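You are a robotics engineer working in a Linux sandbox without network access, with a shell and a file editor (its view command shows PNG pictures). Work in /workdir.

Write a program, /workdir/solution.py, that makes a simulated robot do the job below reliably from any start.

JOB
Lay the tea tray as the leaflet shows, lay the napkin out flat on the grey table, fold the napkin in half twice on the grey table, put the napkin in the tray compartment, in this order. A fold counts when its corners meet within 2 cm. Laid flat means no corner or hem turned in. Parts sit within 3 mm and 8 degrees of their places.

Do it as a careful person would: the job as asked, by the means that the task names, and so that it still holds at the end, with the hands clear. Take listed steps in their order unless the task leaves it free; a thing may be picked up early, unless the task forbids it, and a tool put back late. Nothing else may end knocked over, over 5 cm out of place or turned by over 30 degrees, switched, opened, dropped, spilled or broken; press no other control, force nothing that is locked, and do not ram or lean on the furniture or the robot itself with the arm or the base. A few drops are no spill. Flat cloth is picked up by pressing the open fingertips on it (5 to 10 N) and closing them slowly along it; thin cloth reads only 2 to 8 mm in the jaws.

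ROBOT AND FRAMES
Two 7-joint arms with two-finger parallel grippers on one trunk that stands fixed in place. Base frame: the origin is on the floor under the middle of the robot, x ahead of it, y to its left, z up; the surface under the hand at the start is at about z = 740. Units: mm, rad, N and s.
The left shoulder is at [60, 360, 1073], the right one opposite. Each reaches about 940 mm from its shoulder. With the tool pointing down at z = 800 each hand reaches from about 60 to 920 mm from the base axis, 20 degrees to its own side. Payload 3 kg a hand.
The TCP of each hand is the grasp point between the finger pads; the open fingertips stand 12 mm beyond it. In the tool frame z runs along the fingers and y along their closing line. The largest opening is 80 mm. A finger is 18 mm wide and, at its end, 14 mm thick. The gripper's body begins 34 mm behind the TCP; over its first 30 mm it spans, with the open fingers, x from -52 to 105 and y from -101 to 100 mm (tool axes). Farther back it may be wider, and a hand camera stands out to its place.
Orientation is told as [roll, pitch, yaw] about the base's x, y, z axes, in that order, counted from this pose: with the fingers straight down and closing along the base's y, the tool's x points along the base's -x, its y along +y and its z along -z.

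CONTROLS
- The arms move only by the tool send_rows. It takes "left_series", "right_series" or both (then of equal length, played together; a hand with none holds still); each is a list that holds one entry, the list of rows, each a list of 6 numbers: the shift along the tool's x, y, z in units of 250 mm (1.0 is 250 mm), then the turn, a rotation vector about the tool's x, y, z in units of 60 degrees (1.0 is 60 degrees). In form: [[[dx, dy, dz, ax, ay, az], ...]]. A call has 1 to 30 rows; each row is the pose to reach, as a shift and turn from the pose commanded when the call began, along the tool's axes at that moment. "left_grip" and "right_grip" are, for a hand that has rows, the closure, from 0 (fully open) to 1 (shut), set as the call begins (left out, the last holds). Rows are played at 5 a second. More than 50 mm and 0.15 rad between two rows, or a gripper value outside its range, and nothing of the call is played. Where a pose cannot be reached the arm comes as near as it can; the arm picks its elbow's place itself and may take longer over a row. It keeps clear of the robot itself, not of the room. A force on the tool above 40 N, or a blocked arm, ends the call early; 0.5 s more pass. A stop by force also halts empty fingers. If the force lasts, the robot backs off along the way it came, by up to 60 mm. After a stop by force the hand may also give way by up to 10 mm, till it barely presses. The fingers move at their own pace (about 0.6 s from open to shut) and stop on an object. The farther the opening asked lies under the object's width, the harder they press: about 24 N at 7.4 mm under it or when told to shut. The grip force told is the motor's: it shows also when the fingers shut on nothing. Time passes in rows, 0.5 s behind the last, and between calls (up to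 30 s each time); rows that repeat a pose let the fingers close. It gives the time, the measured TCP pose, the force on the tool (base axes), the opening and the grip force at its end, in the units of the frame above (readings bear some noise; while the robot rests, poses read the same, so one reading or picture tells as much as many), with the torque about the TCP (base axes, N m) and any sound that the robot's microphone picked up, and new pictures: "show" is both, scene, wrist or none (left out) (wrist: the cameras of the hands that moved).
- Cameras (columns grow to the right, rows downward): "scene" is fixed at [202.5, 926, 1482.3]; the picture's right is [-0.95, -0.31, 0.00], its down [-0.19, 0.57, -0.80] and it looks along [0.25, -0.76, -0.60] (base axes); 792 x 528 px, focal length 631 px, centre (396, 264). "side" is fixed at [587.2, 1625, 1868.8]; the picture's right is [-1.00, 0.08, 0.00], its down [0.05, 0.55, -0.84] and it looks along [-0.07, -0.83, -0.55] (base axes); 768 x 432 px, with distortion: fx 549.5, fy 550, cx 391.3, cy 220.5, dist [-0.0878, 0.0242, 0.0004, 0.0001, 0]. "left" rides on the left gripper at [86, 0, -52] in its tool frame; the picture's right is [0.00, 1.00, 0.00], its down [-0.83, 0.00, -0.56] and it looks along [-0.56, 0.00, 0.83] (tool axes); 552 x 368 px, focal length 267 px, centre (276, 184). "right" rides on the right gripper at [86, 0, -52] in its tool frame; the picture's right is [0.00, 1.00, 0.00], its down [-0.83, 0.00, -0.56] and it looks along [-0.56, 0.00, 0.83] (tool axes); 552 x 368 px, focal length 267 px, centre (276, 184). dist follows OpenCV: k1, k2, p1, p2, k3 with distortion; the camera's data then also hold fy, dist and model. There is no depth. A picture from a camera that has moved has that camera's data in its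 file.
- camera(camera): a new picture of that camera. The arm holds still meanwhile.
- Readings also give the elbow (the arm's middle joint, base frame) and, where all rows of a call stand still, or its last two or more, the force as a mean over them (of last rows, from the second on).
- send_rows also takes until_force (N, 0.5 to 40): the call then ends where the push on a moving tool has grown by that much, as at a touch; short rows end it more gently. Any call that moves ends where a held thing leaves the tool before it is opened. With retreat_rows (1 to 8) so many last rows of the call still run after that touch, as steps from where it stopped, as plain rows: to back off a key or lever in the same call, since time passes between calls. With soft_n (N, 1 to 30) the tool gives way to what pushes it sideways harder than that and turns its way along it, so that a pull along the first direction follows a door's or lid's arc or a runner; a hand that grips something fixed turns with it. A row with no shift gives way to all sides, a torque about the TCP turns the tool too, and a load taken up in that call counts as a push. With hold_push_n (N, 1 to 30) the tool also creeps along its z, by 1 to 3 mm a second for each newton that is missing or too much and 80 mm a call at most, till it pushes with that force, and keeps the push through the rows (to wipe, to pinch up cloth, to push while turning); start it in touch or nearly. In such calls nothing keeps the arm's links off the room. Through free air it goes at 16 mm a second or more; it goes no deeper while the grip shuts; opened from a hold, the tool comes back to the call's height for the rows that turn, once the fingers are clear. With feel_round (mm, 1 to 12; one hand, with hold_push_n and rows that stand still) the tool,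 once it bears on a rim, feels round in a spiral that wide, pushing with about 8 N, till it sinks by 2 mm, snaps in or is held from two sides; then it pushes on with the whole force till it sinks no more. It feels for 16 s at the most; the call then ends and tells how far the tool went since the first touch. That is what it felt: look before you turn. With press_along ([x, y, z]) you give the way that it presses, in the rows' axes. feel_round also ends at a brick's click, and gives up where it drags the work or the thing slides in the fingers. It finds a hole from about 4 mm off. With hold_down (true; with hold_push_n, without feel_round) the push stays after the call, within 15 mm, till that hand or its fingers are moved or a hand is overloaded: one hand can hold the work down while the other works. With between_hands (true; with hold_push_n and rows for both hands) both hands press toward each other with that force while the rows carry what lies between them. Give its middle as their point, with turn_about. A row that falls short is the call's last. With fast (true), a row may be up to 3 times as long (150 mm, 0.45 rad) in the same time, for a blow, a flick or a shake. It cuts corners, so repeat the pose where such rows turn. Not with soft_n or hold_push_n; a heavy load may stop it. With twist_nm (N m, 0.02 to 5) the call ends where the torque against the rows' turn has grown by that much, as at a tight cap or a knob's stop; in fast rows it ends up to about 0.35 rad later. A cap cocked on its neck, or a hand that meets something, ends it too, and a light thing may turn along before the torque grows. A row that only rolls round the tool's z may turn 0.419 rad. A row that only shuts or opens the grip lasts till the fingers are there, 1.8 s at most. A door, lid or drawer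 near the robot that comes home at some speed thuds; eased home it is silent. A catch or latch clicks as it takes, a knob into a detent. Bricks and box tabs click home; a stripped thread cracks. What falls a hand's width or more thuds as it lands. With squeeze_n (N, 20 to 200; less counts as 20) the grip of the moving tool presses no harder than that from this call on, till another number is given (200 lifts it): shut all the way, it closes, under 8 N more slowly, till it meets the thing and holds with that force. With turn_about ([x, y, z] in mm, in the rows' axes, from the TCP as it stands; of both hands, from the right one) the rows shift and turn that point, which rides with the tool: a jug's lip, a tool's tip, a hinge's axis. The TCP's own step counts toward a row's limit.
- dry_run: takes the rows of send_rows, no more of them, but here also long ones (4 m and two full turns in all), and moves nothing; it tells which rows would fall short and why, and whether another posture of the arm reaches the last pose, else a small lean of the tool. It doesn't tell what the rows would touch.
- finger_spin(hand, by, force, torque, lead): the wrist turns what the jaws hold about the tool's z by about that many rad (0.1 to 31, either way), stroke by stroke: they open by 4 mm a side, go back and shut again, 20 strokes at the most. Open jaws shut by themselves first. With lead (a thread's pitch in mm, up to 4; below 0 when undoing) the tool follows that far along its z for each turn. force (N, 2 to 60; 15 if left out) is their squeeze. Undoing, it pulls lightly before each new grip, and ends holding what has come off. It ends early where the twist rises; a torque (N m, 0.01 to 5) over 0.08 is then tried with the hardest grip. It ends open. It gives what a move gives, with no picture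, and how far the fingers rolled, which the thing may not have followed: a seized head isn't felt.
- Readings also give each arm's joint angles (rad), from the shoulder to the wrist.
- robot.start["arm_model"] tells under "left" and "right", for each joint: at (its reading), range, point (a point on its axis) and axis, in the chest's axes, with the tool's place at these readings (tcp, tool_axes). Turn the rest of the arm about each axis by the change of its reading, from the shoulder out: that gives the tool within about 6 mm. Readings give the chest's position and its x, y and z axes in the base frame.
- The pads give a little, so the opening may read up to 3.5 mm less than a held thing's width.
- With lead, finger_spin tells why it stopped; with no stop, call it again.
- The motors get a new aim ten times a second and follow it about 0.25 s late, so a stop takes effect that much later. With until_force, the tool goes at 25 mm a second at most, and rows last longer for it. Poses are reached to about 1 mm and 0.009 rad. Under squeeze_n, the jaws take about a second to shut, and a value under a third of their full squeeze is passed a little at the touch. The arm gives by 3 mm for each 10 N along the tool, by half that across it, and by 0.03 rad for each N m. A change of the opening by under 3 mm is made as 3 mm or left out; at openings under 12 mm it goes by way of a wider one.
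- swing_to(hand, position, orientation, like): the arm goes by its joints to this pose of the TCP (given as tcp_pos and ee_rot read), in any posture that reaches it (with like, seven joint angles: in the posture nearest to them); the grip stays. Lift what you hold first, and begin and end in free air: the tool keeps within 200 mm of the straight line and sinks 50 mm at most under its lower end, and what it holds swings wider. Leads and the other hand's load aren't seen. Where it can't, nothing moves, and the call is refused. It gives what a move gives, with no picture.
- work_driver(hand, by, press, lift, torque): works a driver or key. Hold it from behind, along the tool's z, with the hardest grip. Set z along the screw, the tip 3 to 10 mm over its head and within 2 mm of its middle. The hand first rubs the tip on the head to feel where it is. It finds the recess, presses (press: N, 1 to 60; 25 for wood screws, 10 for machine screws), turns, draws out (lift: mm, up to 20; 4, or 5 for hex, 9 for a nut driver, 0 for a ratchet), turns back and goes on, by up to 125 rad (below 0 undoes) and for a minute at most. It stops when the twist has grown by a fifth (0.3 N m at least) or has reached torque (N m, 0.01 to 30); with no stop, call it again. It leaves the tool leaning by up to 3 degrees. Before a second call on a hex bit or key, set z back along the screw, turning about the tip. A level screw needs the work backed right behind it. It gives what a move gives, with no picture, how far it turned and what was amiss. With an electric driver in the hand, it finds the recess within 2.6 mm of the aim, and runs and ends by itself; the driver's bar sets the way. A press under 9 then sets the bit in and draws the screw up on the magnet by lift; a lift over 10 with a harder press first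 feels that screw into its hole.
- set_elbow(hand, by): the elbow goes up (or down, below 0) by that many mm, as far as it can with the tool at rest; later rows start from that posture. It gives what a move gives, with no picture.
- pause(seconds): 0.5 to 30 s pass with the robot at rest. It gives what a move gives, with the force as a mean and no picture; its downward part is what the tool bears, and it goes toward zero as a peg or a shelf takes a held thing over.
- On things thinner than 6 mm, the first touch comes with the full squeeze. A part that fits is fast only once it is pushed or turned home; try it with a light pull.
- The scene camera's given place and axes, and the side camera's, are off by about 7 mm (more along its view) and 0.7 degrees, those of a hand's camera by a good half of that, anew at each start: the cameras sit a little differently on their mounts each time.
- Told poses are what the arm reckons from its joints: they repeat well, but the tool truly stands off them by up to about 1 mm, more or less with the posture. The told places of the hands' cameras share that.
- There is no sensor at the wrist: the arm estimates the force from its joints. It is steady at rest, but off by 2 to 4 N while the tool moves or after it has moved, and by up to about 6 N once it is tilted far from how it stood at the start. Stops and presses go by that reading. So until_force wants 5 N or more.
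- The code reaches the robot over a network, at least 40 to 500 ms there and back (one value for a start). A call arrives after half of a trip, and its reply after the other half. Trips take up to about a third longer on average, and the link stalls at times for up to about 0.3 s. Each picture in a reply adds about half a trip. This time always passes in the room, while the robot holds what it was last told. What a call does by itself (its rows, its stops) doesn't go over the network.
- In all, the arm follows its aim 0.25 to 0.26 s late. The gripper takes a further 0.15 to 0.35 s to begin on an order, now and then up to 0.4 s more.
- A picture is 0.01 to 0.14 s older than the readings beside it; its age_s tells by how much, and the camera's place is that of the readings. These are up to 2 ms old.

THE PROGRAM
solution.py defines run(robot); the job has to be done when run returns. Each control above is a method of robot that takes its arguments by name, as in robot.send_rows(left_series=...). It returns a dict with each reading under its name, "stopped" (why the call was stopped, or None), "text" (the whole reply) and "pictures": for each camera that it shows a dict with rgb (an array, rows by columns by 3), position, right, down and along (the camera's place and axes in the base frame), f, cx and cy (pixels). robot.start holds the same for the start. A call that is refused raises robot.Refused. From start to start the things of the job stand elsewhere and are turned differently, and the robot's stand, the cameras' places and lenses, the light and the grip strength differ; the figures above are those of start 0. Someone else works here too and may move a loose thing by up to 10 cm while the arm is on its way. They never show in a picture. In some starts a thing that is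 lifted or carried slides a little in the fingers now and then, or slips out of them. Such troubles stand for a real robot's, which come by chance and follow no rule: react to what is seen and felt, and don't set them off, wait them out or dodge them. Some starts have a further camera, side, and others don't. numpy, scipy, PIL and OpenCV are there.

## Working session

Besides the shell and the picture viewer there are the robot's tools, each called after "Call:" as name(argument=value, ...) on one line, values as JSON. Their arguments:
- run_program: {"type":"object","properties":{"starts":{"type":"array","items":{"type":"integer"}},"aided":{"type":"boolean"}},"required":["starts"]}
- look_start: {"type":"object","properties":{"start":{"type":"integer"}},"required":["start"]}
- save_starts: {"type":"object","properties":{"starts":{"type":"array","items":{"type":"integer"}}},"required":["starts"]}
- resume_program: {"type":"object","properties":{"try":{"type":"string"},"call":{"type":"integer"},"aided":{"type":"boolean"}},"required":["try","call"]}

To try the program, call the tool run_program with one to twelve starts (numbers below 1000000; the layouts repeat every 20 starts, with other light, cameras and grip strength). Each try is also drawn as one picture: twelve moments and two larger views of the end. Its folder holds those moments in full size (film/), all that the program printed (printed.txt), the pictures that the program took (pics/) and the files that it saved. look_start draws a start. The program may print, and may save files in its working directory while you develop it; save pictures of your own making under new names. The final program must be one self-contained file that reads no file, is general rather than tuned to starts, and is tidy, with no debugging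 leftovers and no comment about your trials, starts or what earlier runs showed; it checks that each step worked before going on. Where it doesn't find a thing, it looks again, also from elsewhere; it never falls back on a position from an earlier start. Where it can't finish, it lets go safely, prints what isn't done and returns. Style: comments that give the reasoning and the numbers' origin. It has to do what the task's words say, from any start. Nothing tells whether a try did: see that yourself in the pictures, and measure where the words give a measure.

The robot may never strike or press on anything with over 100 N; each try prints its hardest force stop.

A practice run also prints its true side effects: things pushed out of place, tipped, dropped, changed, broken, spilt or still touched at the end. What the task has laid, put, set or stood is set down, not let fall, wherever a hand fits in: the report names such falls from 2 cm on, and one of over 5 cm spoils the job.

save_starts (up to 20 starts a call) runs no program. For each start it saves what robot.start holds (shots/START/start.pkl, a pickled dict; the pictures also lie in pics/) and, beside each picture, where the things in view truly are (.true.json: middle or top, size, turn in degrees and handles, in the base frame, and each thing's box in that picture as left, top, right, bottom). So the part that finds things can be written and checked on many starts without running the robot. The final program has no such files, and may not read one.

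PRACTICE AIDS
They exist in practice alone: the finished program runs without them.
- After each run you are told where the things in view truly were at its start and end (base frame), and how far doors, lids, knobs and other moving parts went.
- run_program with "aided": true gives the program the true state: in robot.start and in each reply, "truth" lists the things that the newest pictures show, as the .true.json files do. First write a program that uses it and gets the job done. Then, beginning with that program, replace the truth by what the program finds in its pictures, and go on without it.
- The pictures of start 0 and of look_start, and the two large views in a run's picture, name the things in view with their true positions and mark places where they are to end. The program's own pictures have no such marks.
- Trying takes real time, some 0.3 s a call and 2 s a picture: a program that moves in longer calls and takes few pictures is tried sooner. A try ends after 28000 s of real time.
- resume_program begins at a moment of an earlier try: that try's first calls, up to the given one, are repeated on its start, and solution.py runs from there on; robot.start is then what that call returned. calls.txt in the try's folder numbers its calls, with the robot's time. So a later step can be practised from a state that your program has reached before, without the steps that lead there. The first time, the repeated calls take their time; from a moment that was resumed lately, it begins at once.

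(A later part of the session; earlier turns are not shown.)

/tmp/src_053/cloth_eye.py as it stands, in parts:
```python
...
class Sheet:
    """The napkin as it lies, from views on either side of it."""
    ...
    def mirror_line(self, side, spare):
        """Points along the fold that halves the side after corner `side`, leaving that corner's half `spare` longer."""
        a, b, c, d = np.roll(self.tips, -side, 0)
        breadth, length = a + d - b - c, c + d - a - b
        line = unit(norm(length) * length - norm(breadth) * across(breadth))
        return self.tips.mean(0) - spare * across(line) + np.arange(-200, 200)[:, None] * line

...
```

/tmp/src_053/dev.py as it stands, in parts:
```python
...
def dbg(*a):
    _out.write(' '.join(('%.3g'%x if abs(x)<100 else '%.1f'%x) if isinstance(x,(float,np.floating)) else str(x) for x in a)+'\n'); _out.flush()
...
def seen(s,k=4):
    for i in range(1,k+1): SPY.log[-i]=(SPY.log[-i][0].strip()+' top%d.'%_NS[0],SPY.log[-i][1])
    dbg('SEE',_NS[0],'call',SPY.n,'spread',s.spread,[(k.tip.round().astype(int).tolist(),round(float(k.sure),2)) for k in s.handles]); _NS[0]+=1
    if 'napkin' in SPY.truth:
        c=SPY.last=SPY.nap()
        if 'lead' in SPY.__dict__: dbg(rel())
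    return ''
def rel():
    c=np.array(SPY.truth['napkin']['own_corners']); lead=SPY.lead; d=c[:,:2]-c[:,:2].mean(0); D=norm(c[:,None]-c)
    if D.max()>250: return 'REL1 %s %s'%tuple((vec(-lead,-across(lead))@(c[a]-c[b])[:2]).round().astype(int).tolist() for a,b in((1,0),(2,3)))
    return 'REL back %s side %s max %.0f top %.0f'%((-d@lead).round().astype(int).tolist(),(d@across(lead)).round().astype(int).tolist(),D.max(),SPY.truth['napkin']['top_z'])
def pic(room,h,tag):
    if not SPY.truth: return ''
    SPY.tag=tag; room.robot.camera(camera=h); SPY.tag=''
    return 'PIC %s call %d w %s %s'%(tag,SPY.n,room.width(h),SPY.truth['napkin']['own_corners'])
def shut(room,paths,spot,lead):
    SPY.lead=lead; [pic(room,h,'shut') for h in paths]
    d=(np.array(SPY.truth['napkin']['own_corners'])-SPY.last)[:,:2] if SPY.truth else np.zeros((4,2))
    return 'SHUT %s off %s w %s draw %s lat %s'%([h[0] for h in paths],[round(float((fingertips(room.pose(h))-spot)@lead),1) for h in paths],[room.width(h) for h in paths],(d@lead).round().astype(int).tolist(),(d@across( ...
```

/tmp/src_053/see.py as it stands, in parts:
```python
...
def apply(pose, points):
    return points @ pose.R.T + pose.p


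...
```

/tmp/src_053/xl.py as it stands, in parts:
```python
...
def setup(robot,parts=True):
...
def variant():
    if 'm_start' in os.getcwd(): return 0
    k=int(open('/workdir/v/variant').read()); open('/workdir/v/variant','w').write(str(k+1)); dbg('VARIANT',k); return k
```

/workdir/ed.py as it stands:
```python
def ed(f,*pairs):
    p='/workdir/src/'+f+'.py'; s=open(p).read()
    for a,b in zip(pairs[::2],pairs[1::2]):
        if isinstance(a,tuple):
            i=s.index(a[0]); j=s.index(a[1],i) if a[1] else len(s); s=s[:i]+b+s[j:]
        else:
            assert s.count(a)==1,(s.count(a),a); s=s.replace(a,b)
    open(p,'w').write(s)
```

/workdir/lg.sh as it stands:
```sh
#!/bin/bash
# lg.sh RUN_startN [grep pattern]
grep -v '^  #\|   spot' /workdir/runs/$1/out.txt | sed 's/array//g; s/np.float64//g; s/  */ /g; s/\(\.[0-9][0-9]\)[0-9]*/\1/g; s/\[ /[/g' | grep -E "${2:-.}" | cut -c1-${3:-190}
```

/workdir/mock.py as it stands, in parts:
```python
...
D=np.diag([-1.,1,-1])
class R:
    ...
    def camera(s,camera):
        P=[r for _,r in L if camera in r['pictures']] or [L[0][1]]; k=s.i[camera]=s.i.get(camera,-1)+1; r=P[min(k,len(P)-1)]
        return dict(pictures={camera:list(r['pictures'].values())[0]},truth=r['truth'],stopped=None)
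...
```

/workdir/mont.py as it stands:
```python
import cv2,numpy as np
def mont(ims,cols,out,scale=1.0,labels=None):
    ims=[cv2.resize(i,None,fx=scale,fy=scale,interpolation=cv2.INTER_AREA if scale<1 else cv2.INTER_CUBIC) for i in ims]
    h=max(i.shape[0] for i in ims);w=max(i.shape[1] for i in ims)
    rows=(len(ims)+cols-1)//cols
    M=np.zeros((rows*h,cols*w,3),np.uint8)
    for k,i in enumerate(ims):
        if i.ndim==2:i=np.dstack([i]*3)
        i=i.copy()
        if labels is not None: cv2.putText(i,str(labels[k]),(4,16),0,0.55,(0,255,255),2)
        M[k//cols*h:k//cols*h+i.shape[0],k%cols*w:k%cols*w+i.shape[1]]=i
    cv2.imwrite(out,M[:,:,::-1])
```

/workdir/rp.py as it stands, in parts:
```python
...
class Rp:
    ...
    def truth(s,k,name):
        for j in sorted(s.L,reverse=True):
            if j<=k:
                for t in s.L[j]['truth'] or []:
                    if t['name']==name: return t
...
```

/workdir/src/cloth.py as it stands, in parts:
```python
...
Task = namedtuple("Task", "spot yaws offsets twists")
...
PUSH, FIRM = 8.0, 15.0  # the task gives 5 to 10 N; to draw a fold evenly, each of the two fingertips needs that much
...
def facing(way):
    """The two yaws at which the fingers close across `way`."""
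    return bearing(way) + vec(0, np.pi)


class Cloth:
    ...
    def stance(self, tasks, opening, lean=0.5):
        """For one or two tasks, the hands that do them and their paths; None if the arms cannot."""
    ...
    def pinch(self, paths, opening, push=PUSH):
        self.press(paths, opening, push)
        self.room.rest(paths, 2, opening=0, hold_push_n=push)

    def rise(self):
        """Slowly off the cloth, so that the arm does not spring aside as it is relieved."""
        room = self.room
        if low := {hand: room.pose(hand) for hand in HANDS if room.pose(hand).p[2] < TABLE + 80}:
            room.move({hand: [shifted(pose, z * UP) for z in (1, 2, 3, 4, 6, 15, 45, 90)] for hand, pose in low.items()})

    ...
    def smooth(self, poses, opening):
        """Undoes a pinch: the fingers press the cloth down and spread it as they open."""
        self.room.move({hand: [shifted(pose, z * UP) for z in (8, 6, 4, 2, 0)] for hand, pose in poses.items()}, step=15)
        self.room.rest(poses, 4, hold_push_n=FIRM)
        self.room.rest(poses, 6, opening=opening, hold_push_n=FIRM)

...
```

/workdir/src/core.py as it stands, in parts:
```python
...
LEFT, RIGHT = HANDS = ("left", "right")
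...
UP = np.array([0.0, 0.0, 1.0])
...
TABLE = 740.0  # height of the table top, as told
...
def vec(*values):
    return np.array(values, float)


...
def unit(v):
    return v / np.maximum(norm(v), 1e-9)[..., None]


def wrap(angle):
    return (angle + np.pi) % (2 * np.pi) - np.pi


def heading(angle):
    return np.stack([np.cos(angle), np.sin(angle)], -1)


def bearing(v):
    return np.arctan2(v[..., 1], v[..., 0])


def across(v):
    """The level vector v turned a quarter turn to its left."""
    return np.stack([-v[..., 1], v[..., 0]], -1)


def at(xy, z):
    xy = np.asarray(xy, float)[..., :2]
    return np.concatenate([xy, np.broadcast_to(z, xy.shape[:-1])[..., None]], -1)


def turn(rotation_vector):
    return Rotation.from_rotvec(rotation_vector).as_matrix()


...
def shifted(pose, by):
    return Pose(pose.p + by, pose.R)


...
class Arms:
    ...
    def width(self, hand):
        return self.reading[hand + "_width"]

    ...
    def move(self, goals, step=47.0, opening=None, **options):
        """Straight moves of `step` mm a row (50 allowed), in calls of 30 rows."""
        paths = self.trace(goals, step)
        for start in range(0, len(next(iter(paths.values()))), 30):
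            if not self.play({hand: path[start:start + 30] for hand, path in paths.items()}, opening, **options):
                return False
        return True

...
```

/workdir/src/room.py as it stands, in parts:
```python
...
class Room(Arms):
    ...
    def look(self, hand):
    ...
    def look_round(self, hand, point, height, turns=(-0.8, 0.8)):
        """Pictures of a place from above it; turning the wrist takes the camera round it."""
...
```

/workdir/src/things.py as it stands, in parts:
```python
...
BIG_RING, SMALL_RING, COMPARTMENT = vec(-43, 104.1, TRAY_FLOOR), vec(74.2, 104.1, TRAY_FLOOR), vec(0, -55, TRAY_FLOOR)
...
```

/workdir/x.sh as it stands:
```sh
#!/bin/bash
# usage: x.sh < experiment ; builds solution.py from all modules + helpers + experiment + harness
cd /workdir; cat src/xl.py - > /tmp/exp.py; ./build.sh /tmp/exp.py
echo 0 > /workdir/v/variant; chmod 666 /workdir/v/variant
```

```bash
cd /workdir; tail -4 runs/046_start4/calls.txt | cut -c1-100; python3 - <<'E'
from ed import ed
ed('dev',"""    if D.max()>250: return 'REL1 %s %s'%tuple((vec(-lead,-across(lead))@(c[a]-c[b])[:2]).round().astype(int).tolist() for a,b in((1,0),(2,3)))""",
"""    if D.max()>250: return 'REL1 %s %s'%tuple((vec(-lead,-across(lead))@(c[a]-c[b])[:2]).round().astype(int).tolist() for a,b in(((1,0),(2,3)) if D[0,1]<D[0,3] else ((3,0),(2,1))))""",
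"""max %.0f top %.0f'%(""","""max %.0f top %.0f open %s'%(""","""D.max(),SPY.truth['napkin']['top_z'])""","""D.max(),SPY.truth['napkin']['top_z'],SPY.truth['napkin']['lies_open'])""",
"""    return 'PIC %s call %d w %s %s'%(tag,SPY.n,room.width(h),SPY.truth['napkin']['own_corners'])""","""    return 'PIC %s w %s %s'%(tag,room.width(h),rel())""")
E
cat > /tmp/e1.py <<'E'
def run(robot):
    room,c=setup(robot,False); v=variant()
    sheet=c.look(); oc=SPY.last[:,:2].mean(0)
    line=sheet.mirror_line(2,0); lead=across(line[1]-line[0]); lead*=np.sign(lead@(oc-sheet.middle)); SPY.lead=lead; dbg(rel())
    side=across(lead)*np.sign(across(lead)@(oc-sheet.middle))
    inset=[80,20,45][v]
    spot=oc-60*lead-inset*side
    way=unit(140*lead+(80-inset)*side)
    goal=apply(room.tray,COMPARTMENT)-at(sheet.middle,TABLE)
    for twist in sorted(wrap(bearing(room.tray.R[:,0])-bearing(lead))+np.arange(-2,3)*np.pi,key=abs):
        Rz=turn(twist*UP); end=goal+(Rz-np.eye(3))@at(spot-sheet.middle,0)
        landing=[end+Rz@at(a*way,h) for a,h in((-150,135),(-90,90),(-30,50),(0,8))]
        offsets=vec(0*UP,20*UP,230*UP,at(landing[0],230),*landing)
        if paths:=c.stance([Task(spot,facing(across(lead)),offsets,twist*(np.arange(len(offsets))>2))],80): break
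    [(h,p)]=paths.items()
    c.pinch(paths,80,FIRM); dbg(shut(room,paths,spot,lead))
    room.move({h:p[1]},step=15); room.move({h:p[2]},step=20); dbg(pic(room,h,'hang')); SPY.tag='hang'; robot.camera(camera='scene'); SPY.tag=''
    room.move({h:p[3:]},step=20); SPY.lead=heading(bearing(lead)+twist); dbg(pic(room,h,'down'))
    c.smooth({h:shifted(p[-1],-8*UP)},80); dbg(pic(room,h,'open')); c.rise()
    middle=apply(room.tray,COMPARTMENT)
    sheet=Sheet(room.look_round(RIGHT,middle,200),middle[:2],middle[2]); dbg(seen(sheet,2))
E
./x.sh < /tmp/e1.py; python3 mock.py 046_4 25
```

```text
140 273.5 s camera
141 275.7 s send_rows
142 276.0 s camera
143 276.5 s camera
2005 solution.py
calls 18 time 4 ok
```

Call:
resume_program(try="046_start4", call=141, aided=true)

```text
start 4: the program ran to its end; ended at 334 s after 34 calls; force stops 0; side effects: none; picture: runs/054_start4/film.png
truly, at the start (base frame, mm): tea tray middle [487.0, -267.0, 752.0], turned -155.0 degrees; clay teapot middle [574.0, 445.0, 779.0], turned -70.0 degrees; tea infuser middle [434.0, 510.0, 773.0], turned -89.0 degrees; teapot lid middle [435.0, 426.0, 763.0], turned -89.0 degrees; cup saucer middle [319.0, 388.0, 756.0], turned 29.0 degrees; tea cup middle [351.0, 514.0, 769.0], turned -89.0 degrees; napkin middle [508.0, 66.0, 761.0], its own corners [[414.0, 42.0, 741.0], [453.0, 141.0, 741.0], [524.0, 125.0, 743.0], [541.0, -47.0, 741.0]], 28% lying open; grey table top [585.0, 58.0, 740.0], turned 90.0 degrees; tray compartment top [464.0, -217.0, 748.0], turned -155.0 degrees; leaflet middle [809.0, 93.0, 873.0], turned -90.0 degrees
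truly, at the end (base frame, mm): tea tray middle [487.0, -267.0, 752.0], turned -155.0 degrees; clay teapot middle [574.0, 445.0, 779.0], turned -70.0 degrees; tea infuser middle [434.0, 510.0, 773.0], turned -89.0 degrees; teapot lid middle [435.0, 426.0, 763.0], turned -89.0 degrees; cup saucer middle [319.0, 388.0, 756.0], turned 29.0 degrees; tea cup middle [351.0, 514.0, 769.0], turned -89.0 degrees; napkin middle [467.0, -218.0, 754.0], its own corners [[518.0, -264.0, 749.0], [518.0, -250.0, 749.0], [526.0, -239.0, 748.0], [557.0, -239.0, 750.0]], 24% lying open; grey table top [585.0, 58.0, 740.0], turned 90.0 degrees; tray compartment top [464.0, -217.0, 748.0], turned -155.0 degrees; leaflet middle [809.0, 93.0, 873.0], turned -90.0 degrees
ot get to its goal")
<run_path>.Failed: the right hand does not get to its goal
```

Call:
resume_program(try="046_start4", call=141, aided=true)

```text
start 4: the program ran to its end; ended at 331 s after 34 calls; force stops 0; side effects: none; picture: runs/055_start4/film.png
truly, at the start (base frame, mm): tea tray middle [487.0, -267.0, 752.0], turned -155.0 degrees; clay teapot middle [574.0, 445.0, 779.0], turned -70.0 degrees; tea infuser middle [434.0, 510.0, 773.0], turned -89.0 degrees; teapot lid middle [435.0, 426.0, 763.0], turned -89.0 degrees; cup saucer middle [319.0, 388.0, 756.0], turned 29.0 degrees; tea cup middle [351.0, 514.0, 769.0], turned -89.0 degrees; napkin middle [508.0, 66.0, 761.0], its own corners [[414.0, 42.0, 741.0], [453.0, 141.0, 741.0], [524.0, 125.0, 743.0], [541.0, -47.0, 741.0]], 28% lying open; grey table top [585.0, 58.0, 740.0], turned 90.0 degrees; tray compartment top [464.0, -217.0, 748.0], turned -155.0 degrees; leaflet middle [809.0, 93.0, 873.0], turned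 -90.0 degrees
truly, at the end (base frame, mm): tea tray middle [487.0, -267.0, 752.0], turned -155.0 degrees; clay teapot middle [574.0, 445.0, 779.0], turned -70.0 degrees; tea infuser middle [434.0, 510.0, 773.0], turned -89.0 degrees; teapot lid middle [435.0, 426.0, 763.0], turned -89.0 degrees; cup saucer middle [319.0, 388.0, 756.0], turned 29.0 degrees; tea cup middle [351.0, 514.0, 769.0], turned -89.0 degrees; napkin middle [457.0, -228.0, 755.0], its own corners [[512.0, -281.0, 749.0], [509.0, -272.0, 748.0], [558.0, -250.0, 749.0], [557.0, -256.0, 750.0]], 24% lying open; grey table top [585.0, 58.0, 740.0], turned 90.0 degrees; tray compartment top [464.0, -217.0, 748.0], turned -155.0 degrees; leaflet middle [809.0, 93.0, 873.0], turned -90.0 degrees
ot get to its goal")
<run_path>.Failed: the right hand does not get to its goal
```

Call:
resume_program(try="046_start4", call=141, aided=true)

```text
start 4: the program ran to its end; ended at 334 s after 34 calls; force stops 0; side effects: none; picture: runs/056_start4/film.png
truly, at the start (base frame, mm): tea tray middle [487.0, -267.0, 752.0], turned -155.0 degrees; clay teapot middle [574.0, 445.0, 779.0], turned -70.0 degrees; tea infuser middle [434.0, 510.0, 773.0], turned -89.0 degrees; teapot lid middle [435.0, 426.0, 763.0], turned -89.0 degrees; cup saucer middle [319.0, 388.0, 756.0], turned 29.0 degrees; tea cup middle [351.0, 514.0, 769.0], turned -89.0 degrees; napkin middle [508.0, 66.0, 761.0], its own corners [[414.0, 42.0, 741.0], [453.0, 141.0, 741.0], [524.0, 125.0, 743.0], [541.0, -47.0, 741.0]], 28% lying open; grey table top [585.0, 58.0, 740.0], turned 90.0 degrees; tray compartment top [464.0, -217.0, 748.0], turned -155.0 degrees; leaflet middle [809.0, 93.0,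 873.0], turned -90.0 degrees
truly, at the end (base frame, mm): tea tray middle [487.0, -267.0, 752.0], turned -155.0 degrees; clay teapot middle [574.0, 445.0, 779.0], turned -70.0 degrees; tea infuser middle [434.0, 510.0, 773.0], turned -89.0 degrees; teapot lid middle [435.0, 426.0, 763.0], turned -89.0 degrees; cup saucer middle [319.0, 388.0, 756.0], turned 29.0 degrees; tea cup middle [351.0, 514.0, 769.0], turned -89.0 degrees; napkin middle [466.0, -220.0, 753.0], its own corners [[550.0, -260.0, 749.0], [569.0, -239.0, 749.0], [564.0, -245.0, 753.0], [560.0, -253.0, 755.0]], 24% lying open; grey table top [585.0, 58.0, 740.0], turned 90.0 degrees; tray compartment top [464.0, -217.0, 748.0], turned -155.0 degrees; leaflet middle [809.0, 93.0, 873.0], turned -90.0 degrees
ot get to its goal")
<run_path>.Failed: the right hand does not get to its goal
```

```bash
cd /workdir; for r in 054 055 056; do ./lg.sh ${r}_start4 "^SHUT|^REL|^PIC|Error|VARI" 110; done; python3 crop.py 6 250 $(for r in 054 055 056; do echo ${r}_4:top0.@2,shut,hang,open,top1.@0; done)
```

```text
VARIANT 0
REL back [0, 0, -6, 6] side [-8, 1, 6, 1] max 15 top 761 open 0.26
SHUT ['l'] off [3.2] w [6.5] draw [-10, -8, -10, -7] lat [17, 17, 18, 15]
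PIC hang w 4.0 REL back [2, 2, 5, -8] side [-13, -5, 6, 12] max 36 top 1001 open 0.08
PIC down w 3.6 REL back [12, 9, -1, -21] side [-14, -1, 8, 7] max 39 top 787 open 0.17
PIC open w 78.8 REL back [17, 12, -1, -28] side [-9, 4, 9, -4] max 46 top 775 open 0.23
VARIANT 1
REL back [0, 0, -6, 6] side [-8, 1, 6, 1] max 15 top 761 open 0.26
SHUT ['l'] off [3.4] w [4.7] draw [-32, -32, -34, -35] lat [-2, -2, -3, -2]
PIC hang w 4.7 REL back [0, 0, -1, 1] side [-8, 2, 4, 1] max 16 top 1008 open 0.11
PIC down w 4.7 REL back [11, 10, -17, -4] side [-5, 4, 4, -3] max 30 top 793 open 0.17
PIC open w 79.6 REL back [29, 27, -30, -26] side [-5, 5, 3, -2] max 59 top 770 open 0.24
VARIANT 2
REL back [0, 0, -6, 6] side [-8, 1, 6, 1] max 15 top 761 open 0.26
SHUT ['l'] off [2.8] w [4.3] draw [-12, -21, -33, -25] lat [18, 10, 6, 8]
PIC hang w 4.3 REL back [-12, -2, 4, 10] side [0, 0, 3, -3] max 33 top 1010 open 0.1
PIC down w 4.3 REL back [-8, -6, 4, 10] side [0, 3, 1, -4] max 20 top 797 open 0.17
PIC open w 79.2 REL back [13, -12, -4, 3] side [-5, 6, 2, -3] max 28 top 771 open 0.24
```

View /workdir/v/a.jpg

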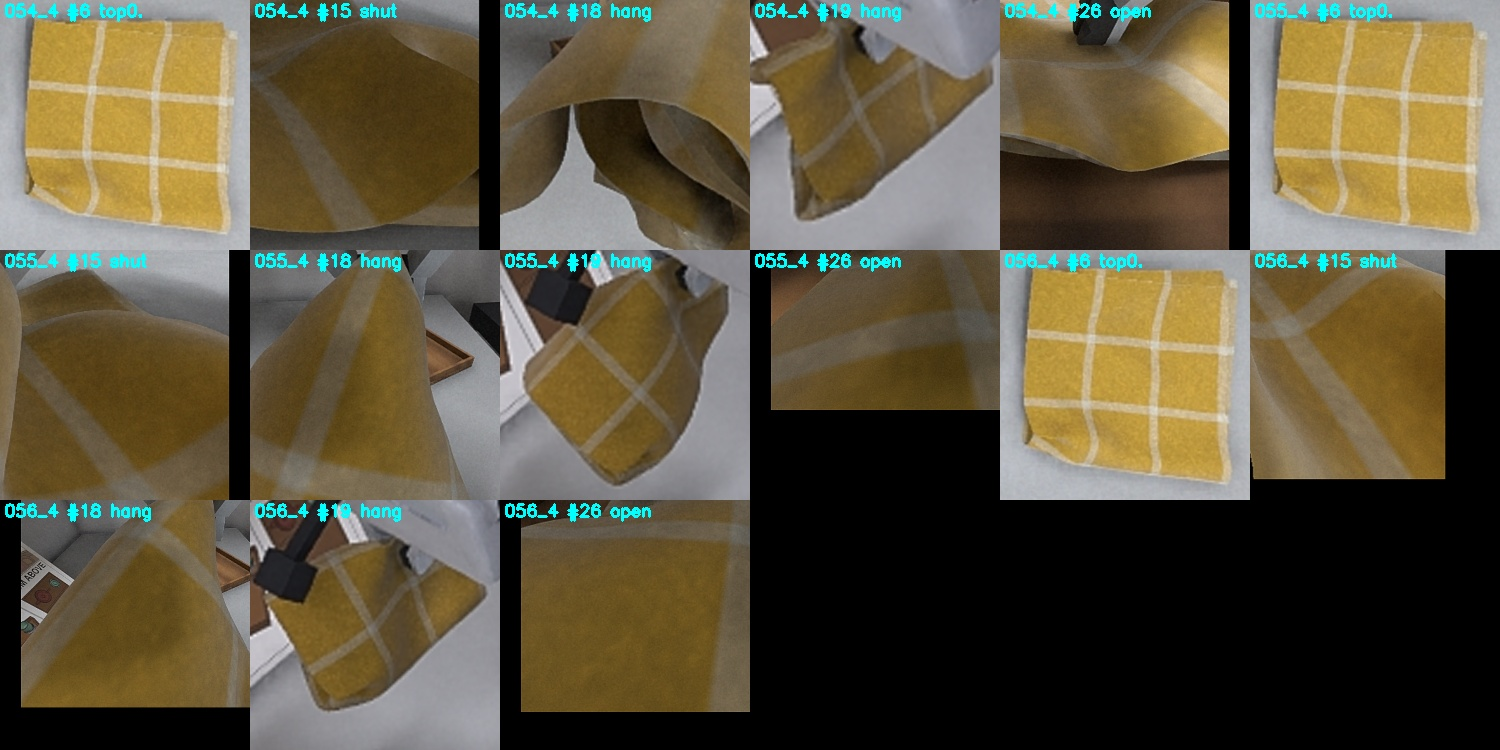

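```bash
cd /workdir; ls; wc -l src/*.py; cat build.sh; cat x.sh; cat src/job.py
```

```text
__pycache__
bad.sh
build.sh
cam.py
crop.py
ds.py
ed.py
lay.py
lg.sh
lib.py
mock.py
mont.py
multi.py
pics
rel.sh
rp.py
runs
shots
show.py
shown.py
solution.py
src
start0
tops.py
truth.json
truth.py
v
vcat.py
x.sh
zoom.py
   420 src/cloth.py
   114 src/cloth_eye.py
   213 src/core.py
    82 src/dev.py
    21 src/job.py
   281 src/parts.py
   280 src/room.py
   327 src/see.py
   240 src/things.py
    23 src/x0.py
    84 src/x1.py
    27 src/xl.py
  2112 total
#!/bin/bash
# build.sh [jobfile] : dev build with harness
cd /workdir; F=""; for m in core see things room parts cloth_eye cloth; do [ -f src/$m.py ] && F="$F src/$m.py"; done
cat $F ${1:-src/job.py} src/dev.py > solution.py && python3 -m py_compile solution.py && wc -l solution.py
#!/bin/bash
# usage: x.sh < experiment ; builds solution.py from all modules + helpers + experiment + harness
cd /workdir; cat src/xl.py - > /tmp/exp.py; ./build.sh /tmp/exp.py
echo 0 > /workdir/v/variant; chmod 666 /workdir/v/variant


def run(robot):
    room = Room(robot)
    tea_set, cloth = TeaSet(room), Cloth(room)
    try:
        room.survey()
        room.overview()
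        cloth.clear_tray()
        tea_set.lay()
        dbg("STAGE laid", SPY.n)
        cloth.make_room()
        cloth.put_away(cloth.fold_twice())
        cloth.return_board()
        room.overview()
        for part in (LID, CUP):
            tea_set.check(part)
        cloth.go({}, 80)
    except Failed as failure:
        dbg("GIVEUP", failure)
        print("Not done:", failure)
```

```bash
cd /workdir; cat src/core.py
```

```text
import itertools
from collections import Counter, namedtuple

import cv2
import numpy as np
from scipy import ndimage
from scipy.optimize import least_squares
from scipy.spatial import cKDTree
from scipy.spatial.transform import Rotation

# ---------------------------------------------------------------- geometry

LEFT, RIGHT = HANDS = ("left", "right")
OTHER = {LEFT: RIGHT, RIGHT: LEFT}
SIDE = {LEFT: 1.0, RIGHT: -1.0}
UP = np.array([0.0, 0.0, 1.0])
FINGERS_DOWN = np.diag([-1.0, 1.0, -1.0])  # tool axes at roll = pitch = yaw = 0
TABLE = 740.0  # height of the table top, as told
Pose = namedtuple("Pose", "p R")


class Failed(Exception):
    """A step that cannot be completed; the text says why."""


def vec(*values):
    return np.array(values, float)


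def norm(v):
    return np.linalg.norm(v, axis=-1)


def unit(v):
    return v / np.maximum(norm(v), 1e-9)[..., None]


def wrap(angle):
    return (angle + np.pi) % (2 * np.pi) - np.pi


def heading(angle):
    return np.stack([np.cos(angle), np.sin(angle)], -1)


def bearing(v):
    return np.arctan2(v[..., 1], v[..., 0])


def across(v):
    """The level vector v turned a quarter turn to its left."""
    return np.stack([-v[..., 1], v[..., 0]], -1)


def at(xy, z):
    xy = np.asarray(xy, float)[..., :2]
    return np.concatenate([xy, np.broadcast_to(z, xy.shape[:-1])[..., None]], -1)


def turn(rotation_vector):
    return Rotation.from_rotvec(rotation_vector).as_matrix()


def tipped(lean):
    """Rotation that tips the vertical toward `lean`, by the length of `lean` in rad."""
    return turn([-lean[1], lean[0], 0.0])


def lean_of(axis):
    return heading(bearing(axis)) * np.arccos(np.clip(axis[2], -1, 1))


def attitude(yaw, lean=(0.0, 0.0)):
    """Tool axes: fingers down, turned by `yaw`, then the wrist tipped toward `lean`."""
    return tipped(lean) @ turn(yaw * UP) @ FINGERS_DOWN


def shifted(pose, by):
    return Pose(pose.p + by, pose.R)


def drawn_back(pose, by):
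    return shifted(pose, -by * pose.R[:, 2])


# ---------------------------------------------------------------- arms

SHOULDER = {hand: vec(60, 360 * SIDE[hand], 1073) for hand in HANDS}
# From arm_model: the wrist lies 207 mm behind the TCP, and the last joint turns
# 2.86 rad either way from a middle that is 0.785 rad inward of the arm's bearing.
WRIST_BACK, YAW_SPAN, YAW_MIDDLE = 207.0, 2.86, 0.785
TIP = 12.0  # fingertips beyond the TCP


def yaw_and_lean(hand, pose):
    """Inverse of attitude(), with the yaw unwrapped into the last joint's range.

    Also gives how far that yaw is from the middle of the range.
    """
    lean = lean_of(-pose.R[:, 2])
    yaw = bearing((tipped(lean).T @ pose.R @ FINGERS_DOWN)[:, 0])
    wrist = pose.p - WRIST_BACK * pose.R[:, 2]
    middle = bearing(wrist - SHOULDER[hand]) - SIDE[hand] * YAW_MIDDLE
    return middle + wrap(yaw - middle), lean, abs(wrap(yaw - middle))


def wrist_of(hand, pose):
    """Where the forearm ends, and how steeply it runs down to there with the elbow up.

    From arm_model: the upper arm is 327 mm long, the forearm 393 mm, and it ends 88 mm off the tool's axis.
    """
    z, out = pose.R[:, 2], drawn_back(pose, WRIST_BACK).p - SHOULDER[hand]
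    radial = unit(at(out, 0))
    wrist = out - 88 * unit(radial - (radial @ z) * z)
    span = np.clip(norm(wrist), 100, 719)
    return SHOULDER[hand] + wrist, np.arccos((span ** 2 + 393 ** 2 - 327 ** 2) / (2 * 393 * span)) - np.arcsin(unit(wrist)[2])


def comfort(hand, pose):
    """How far within the arm's reach a pose is: below 0 it is out of reach, from 1 on easy.

    The elbow's range lets the wrist be 213 to 719 mm from the shoulder. The wrist
    bends back by 0.58 rad from the forearm's end, which is itself bent by 0.21 rad.
    """
    (wrist, slope), z = wrist_of(hand, pose), pose.R[:, 2]
    out = wrist - SHOULDER[hand]
    bend = np.arctan2(-z[2], unit(at(out, 0)) @ z) - slope - 0.21
    return min((norm(out) - 225) / 60, (700 - norm(out)) / 60, (bend + 0.45) / 0.3,
               (YAW_SPAN - 0.2 - yaw_and_lean(hand, pose)[2]) / 0.6, 1)


def between(hand, a, b, shares):
    """Poses part of the way from a to b, turning the way round that the last joint allows."""
    (yaw_a, lean_a, _), (yaw_b, lean_b, _) = yaw_and_lean(hand, a), yaw_and_lean(hand, b)
    return [Pose(a.p + s * (b.p - a.p), attitude(yaw_a + s * (yaw_b - yaw_a), lean_a + s * (lean_b - lean_a)))
            for s in shares]


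def rows_needed(hand, a, b, step):
    (yaw_a, lean_a, _), (yaw_b, lean_b, _) = yaw_and_lean(hand, a), yaw_and_lean(hand, b)
    angle = np.hypot(abs(yaw_b - yaw_a) + 0.4 * norm(lean_b - lean_a), norm(lean_b - lean_a))
    return int(max(norm(b.p - a.p) / step, angle / 0.14)) + 1  # a row may turn 0.15 rad


class Arms:
    """Moves the two hands through poses given in the base frame."""

    def __init__(self, robot):
        self.robot = robot
        self.reading = robot.start

    def pose(self, hand):
        R = Rotation.from_euler("xyz", self.reading[hand + "_ee_rot"]).as_matrix() @ FINGERS_DOWN
        return Pose(vec(*self.reading[hand + "_tcp_pos"]), R)

    def width(self, hand):
        return self.reading[hand + "_width"]

    def force(self, hand):
        return vec(*self.reading.get(hand + "_mean force", self.reading[hand + "_force"]))

    def series(self, paths):
        arguments = {}
        for hand, path in paths.items():
            now = self.pose(hand)
            arguments[hand + "_series"] = [[
                [*(now.R.T @ (pose.p - now.p) / 250),
                 *(Rotation.from_matrix(now.R.T @ pose.R).as_rotvec() / (np.pi / 3))] for pose in path]]
        return arguments

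    def play(self, paths, opening=None, **options):
        """One call of send_rows. True if it was neither stopped nor fell short."""
        arguments = self.series(paths)
        if opening is not None:
            arguments.update({hand + "_grip": float(np.clip(1 - opening / 80, 0, 1)) for hand in paths})
        self.reading = self.robot.send_rows(**arguments, **options)
        return self.reading["stopped"] is None and not any("out of reach" in key for key in self.reading)

    def trace(self, goals, step):
        """Rows through each hand's waypoints; the hands pass their waypoints together."""
        goals = {hand: [goal] if isinstance(goal, Pose) else list(goal) for hand, goal in goals.items()}
        paths = {hand: [self.pose(hand)] for hand in goals}
        for leg in zip(*goals.values()):
            count = max(rows_needed(hand, paths[hand][-1], goal, step) for hand, goal in zip(goals, leg))
            for hand, goal in zip(goals, leg):
                paths[hand] += between(hand, paths[hand][-1], goal, np.arange(1, count + 1) / count)
        return {hand: path[1:] for hand, path in paths.items()}

    def move(self, goals, step=47.0, opening=None, **options):
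        """Straight moves of `step` mm a row (50 allowed), in calls of 30 rows."""
        paths = self.trace(goals, step)
        for start in range(0, len(next(iter(paths.values()))), 30):
            if not self.play({hand: path[start:start + 30] for hand, path in paths.items()}, opening, **options):
                return False
        return True

    def shift(self, hands, by, **options):
        return self.move({hand: shifted(self.pose(hand), by) for hand in hands}, **options)

    def rest(self, hands, rows, **options):
        return self.play({hand: [self.pose(hand)] * rows for hand in hands}, **options)

    def swing(self, hand, goal):
        """By the joints to `goal`, in the posture nearest to the plain one with the elbow up."""
        azimuth, yaw = bearing(goal.p - SHOULDER[hand]), yaw_and_lean(hand, goal)[0]
        try:
            self.reading = self.robot.swing_to(
                hand=hand, position=goal.p.tolist(),
                like=[-SIDE[hand] * azimuth, 0.3, 0.0, 2.0, 0.0, 0.8, SIDE[hand] * (yaw - azimuth)],
                orientation=Rotation.from_matrix(goal.R @ FINGERS_DOWN).as_euler("xyz").tolist())
        except self.robot.Refused:
            return False
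        return self.reading["stopped"] is None
```

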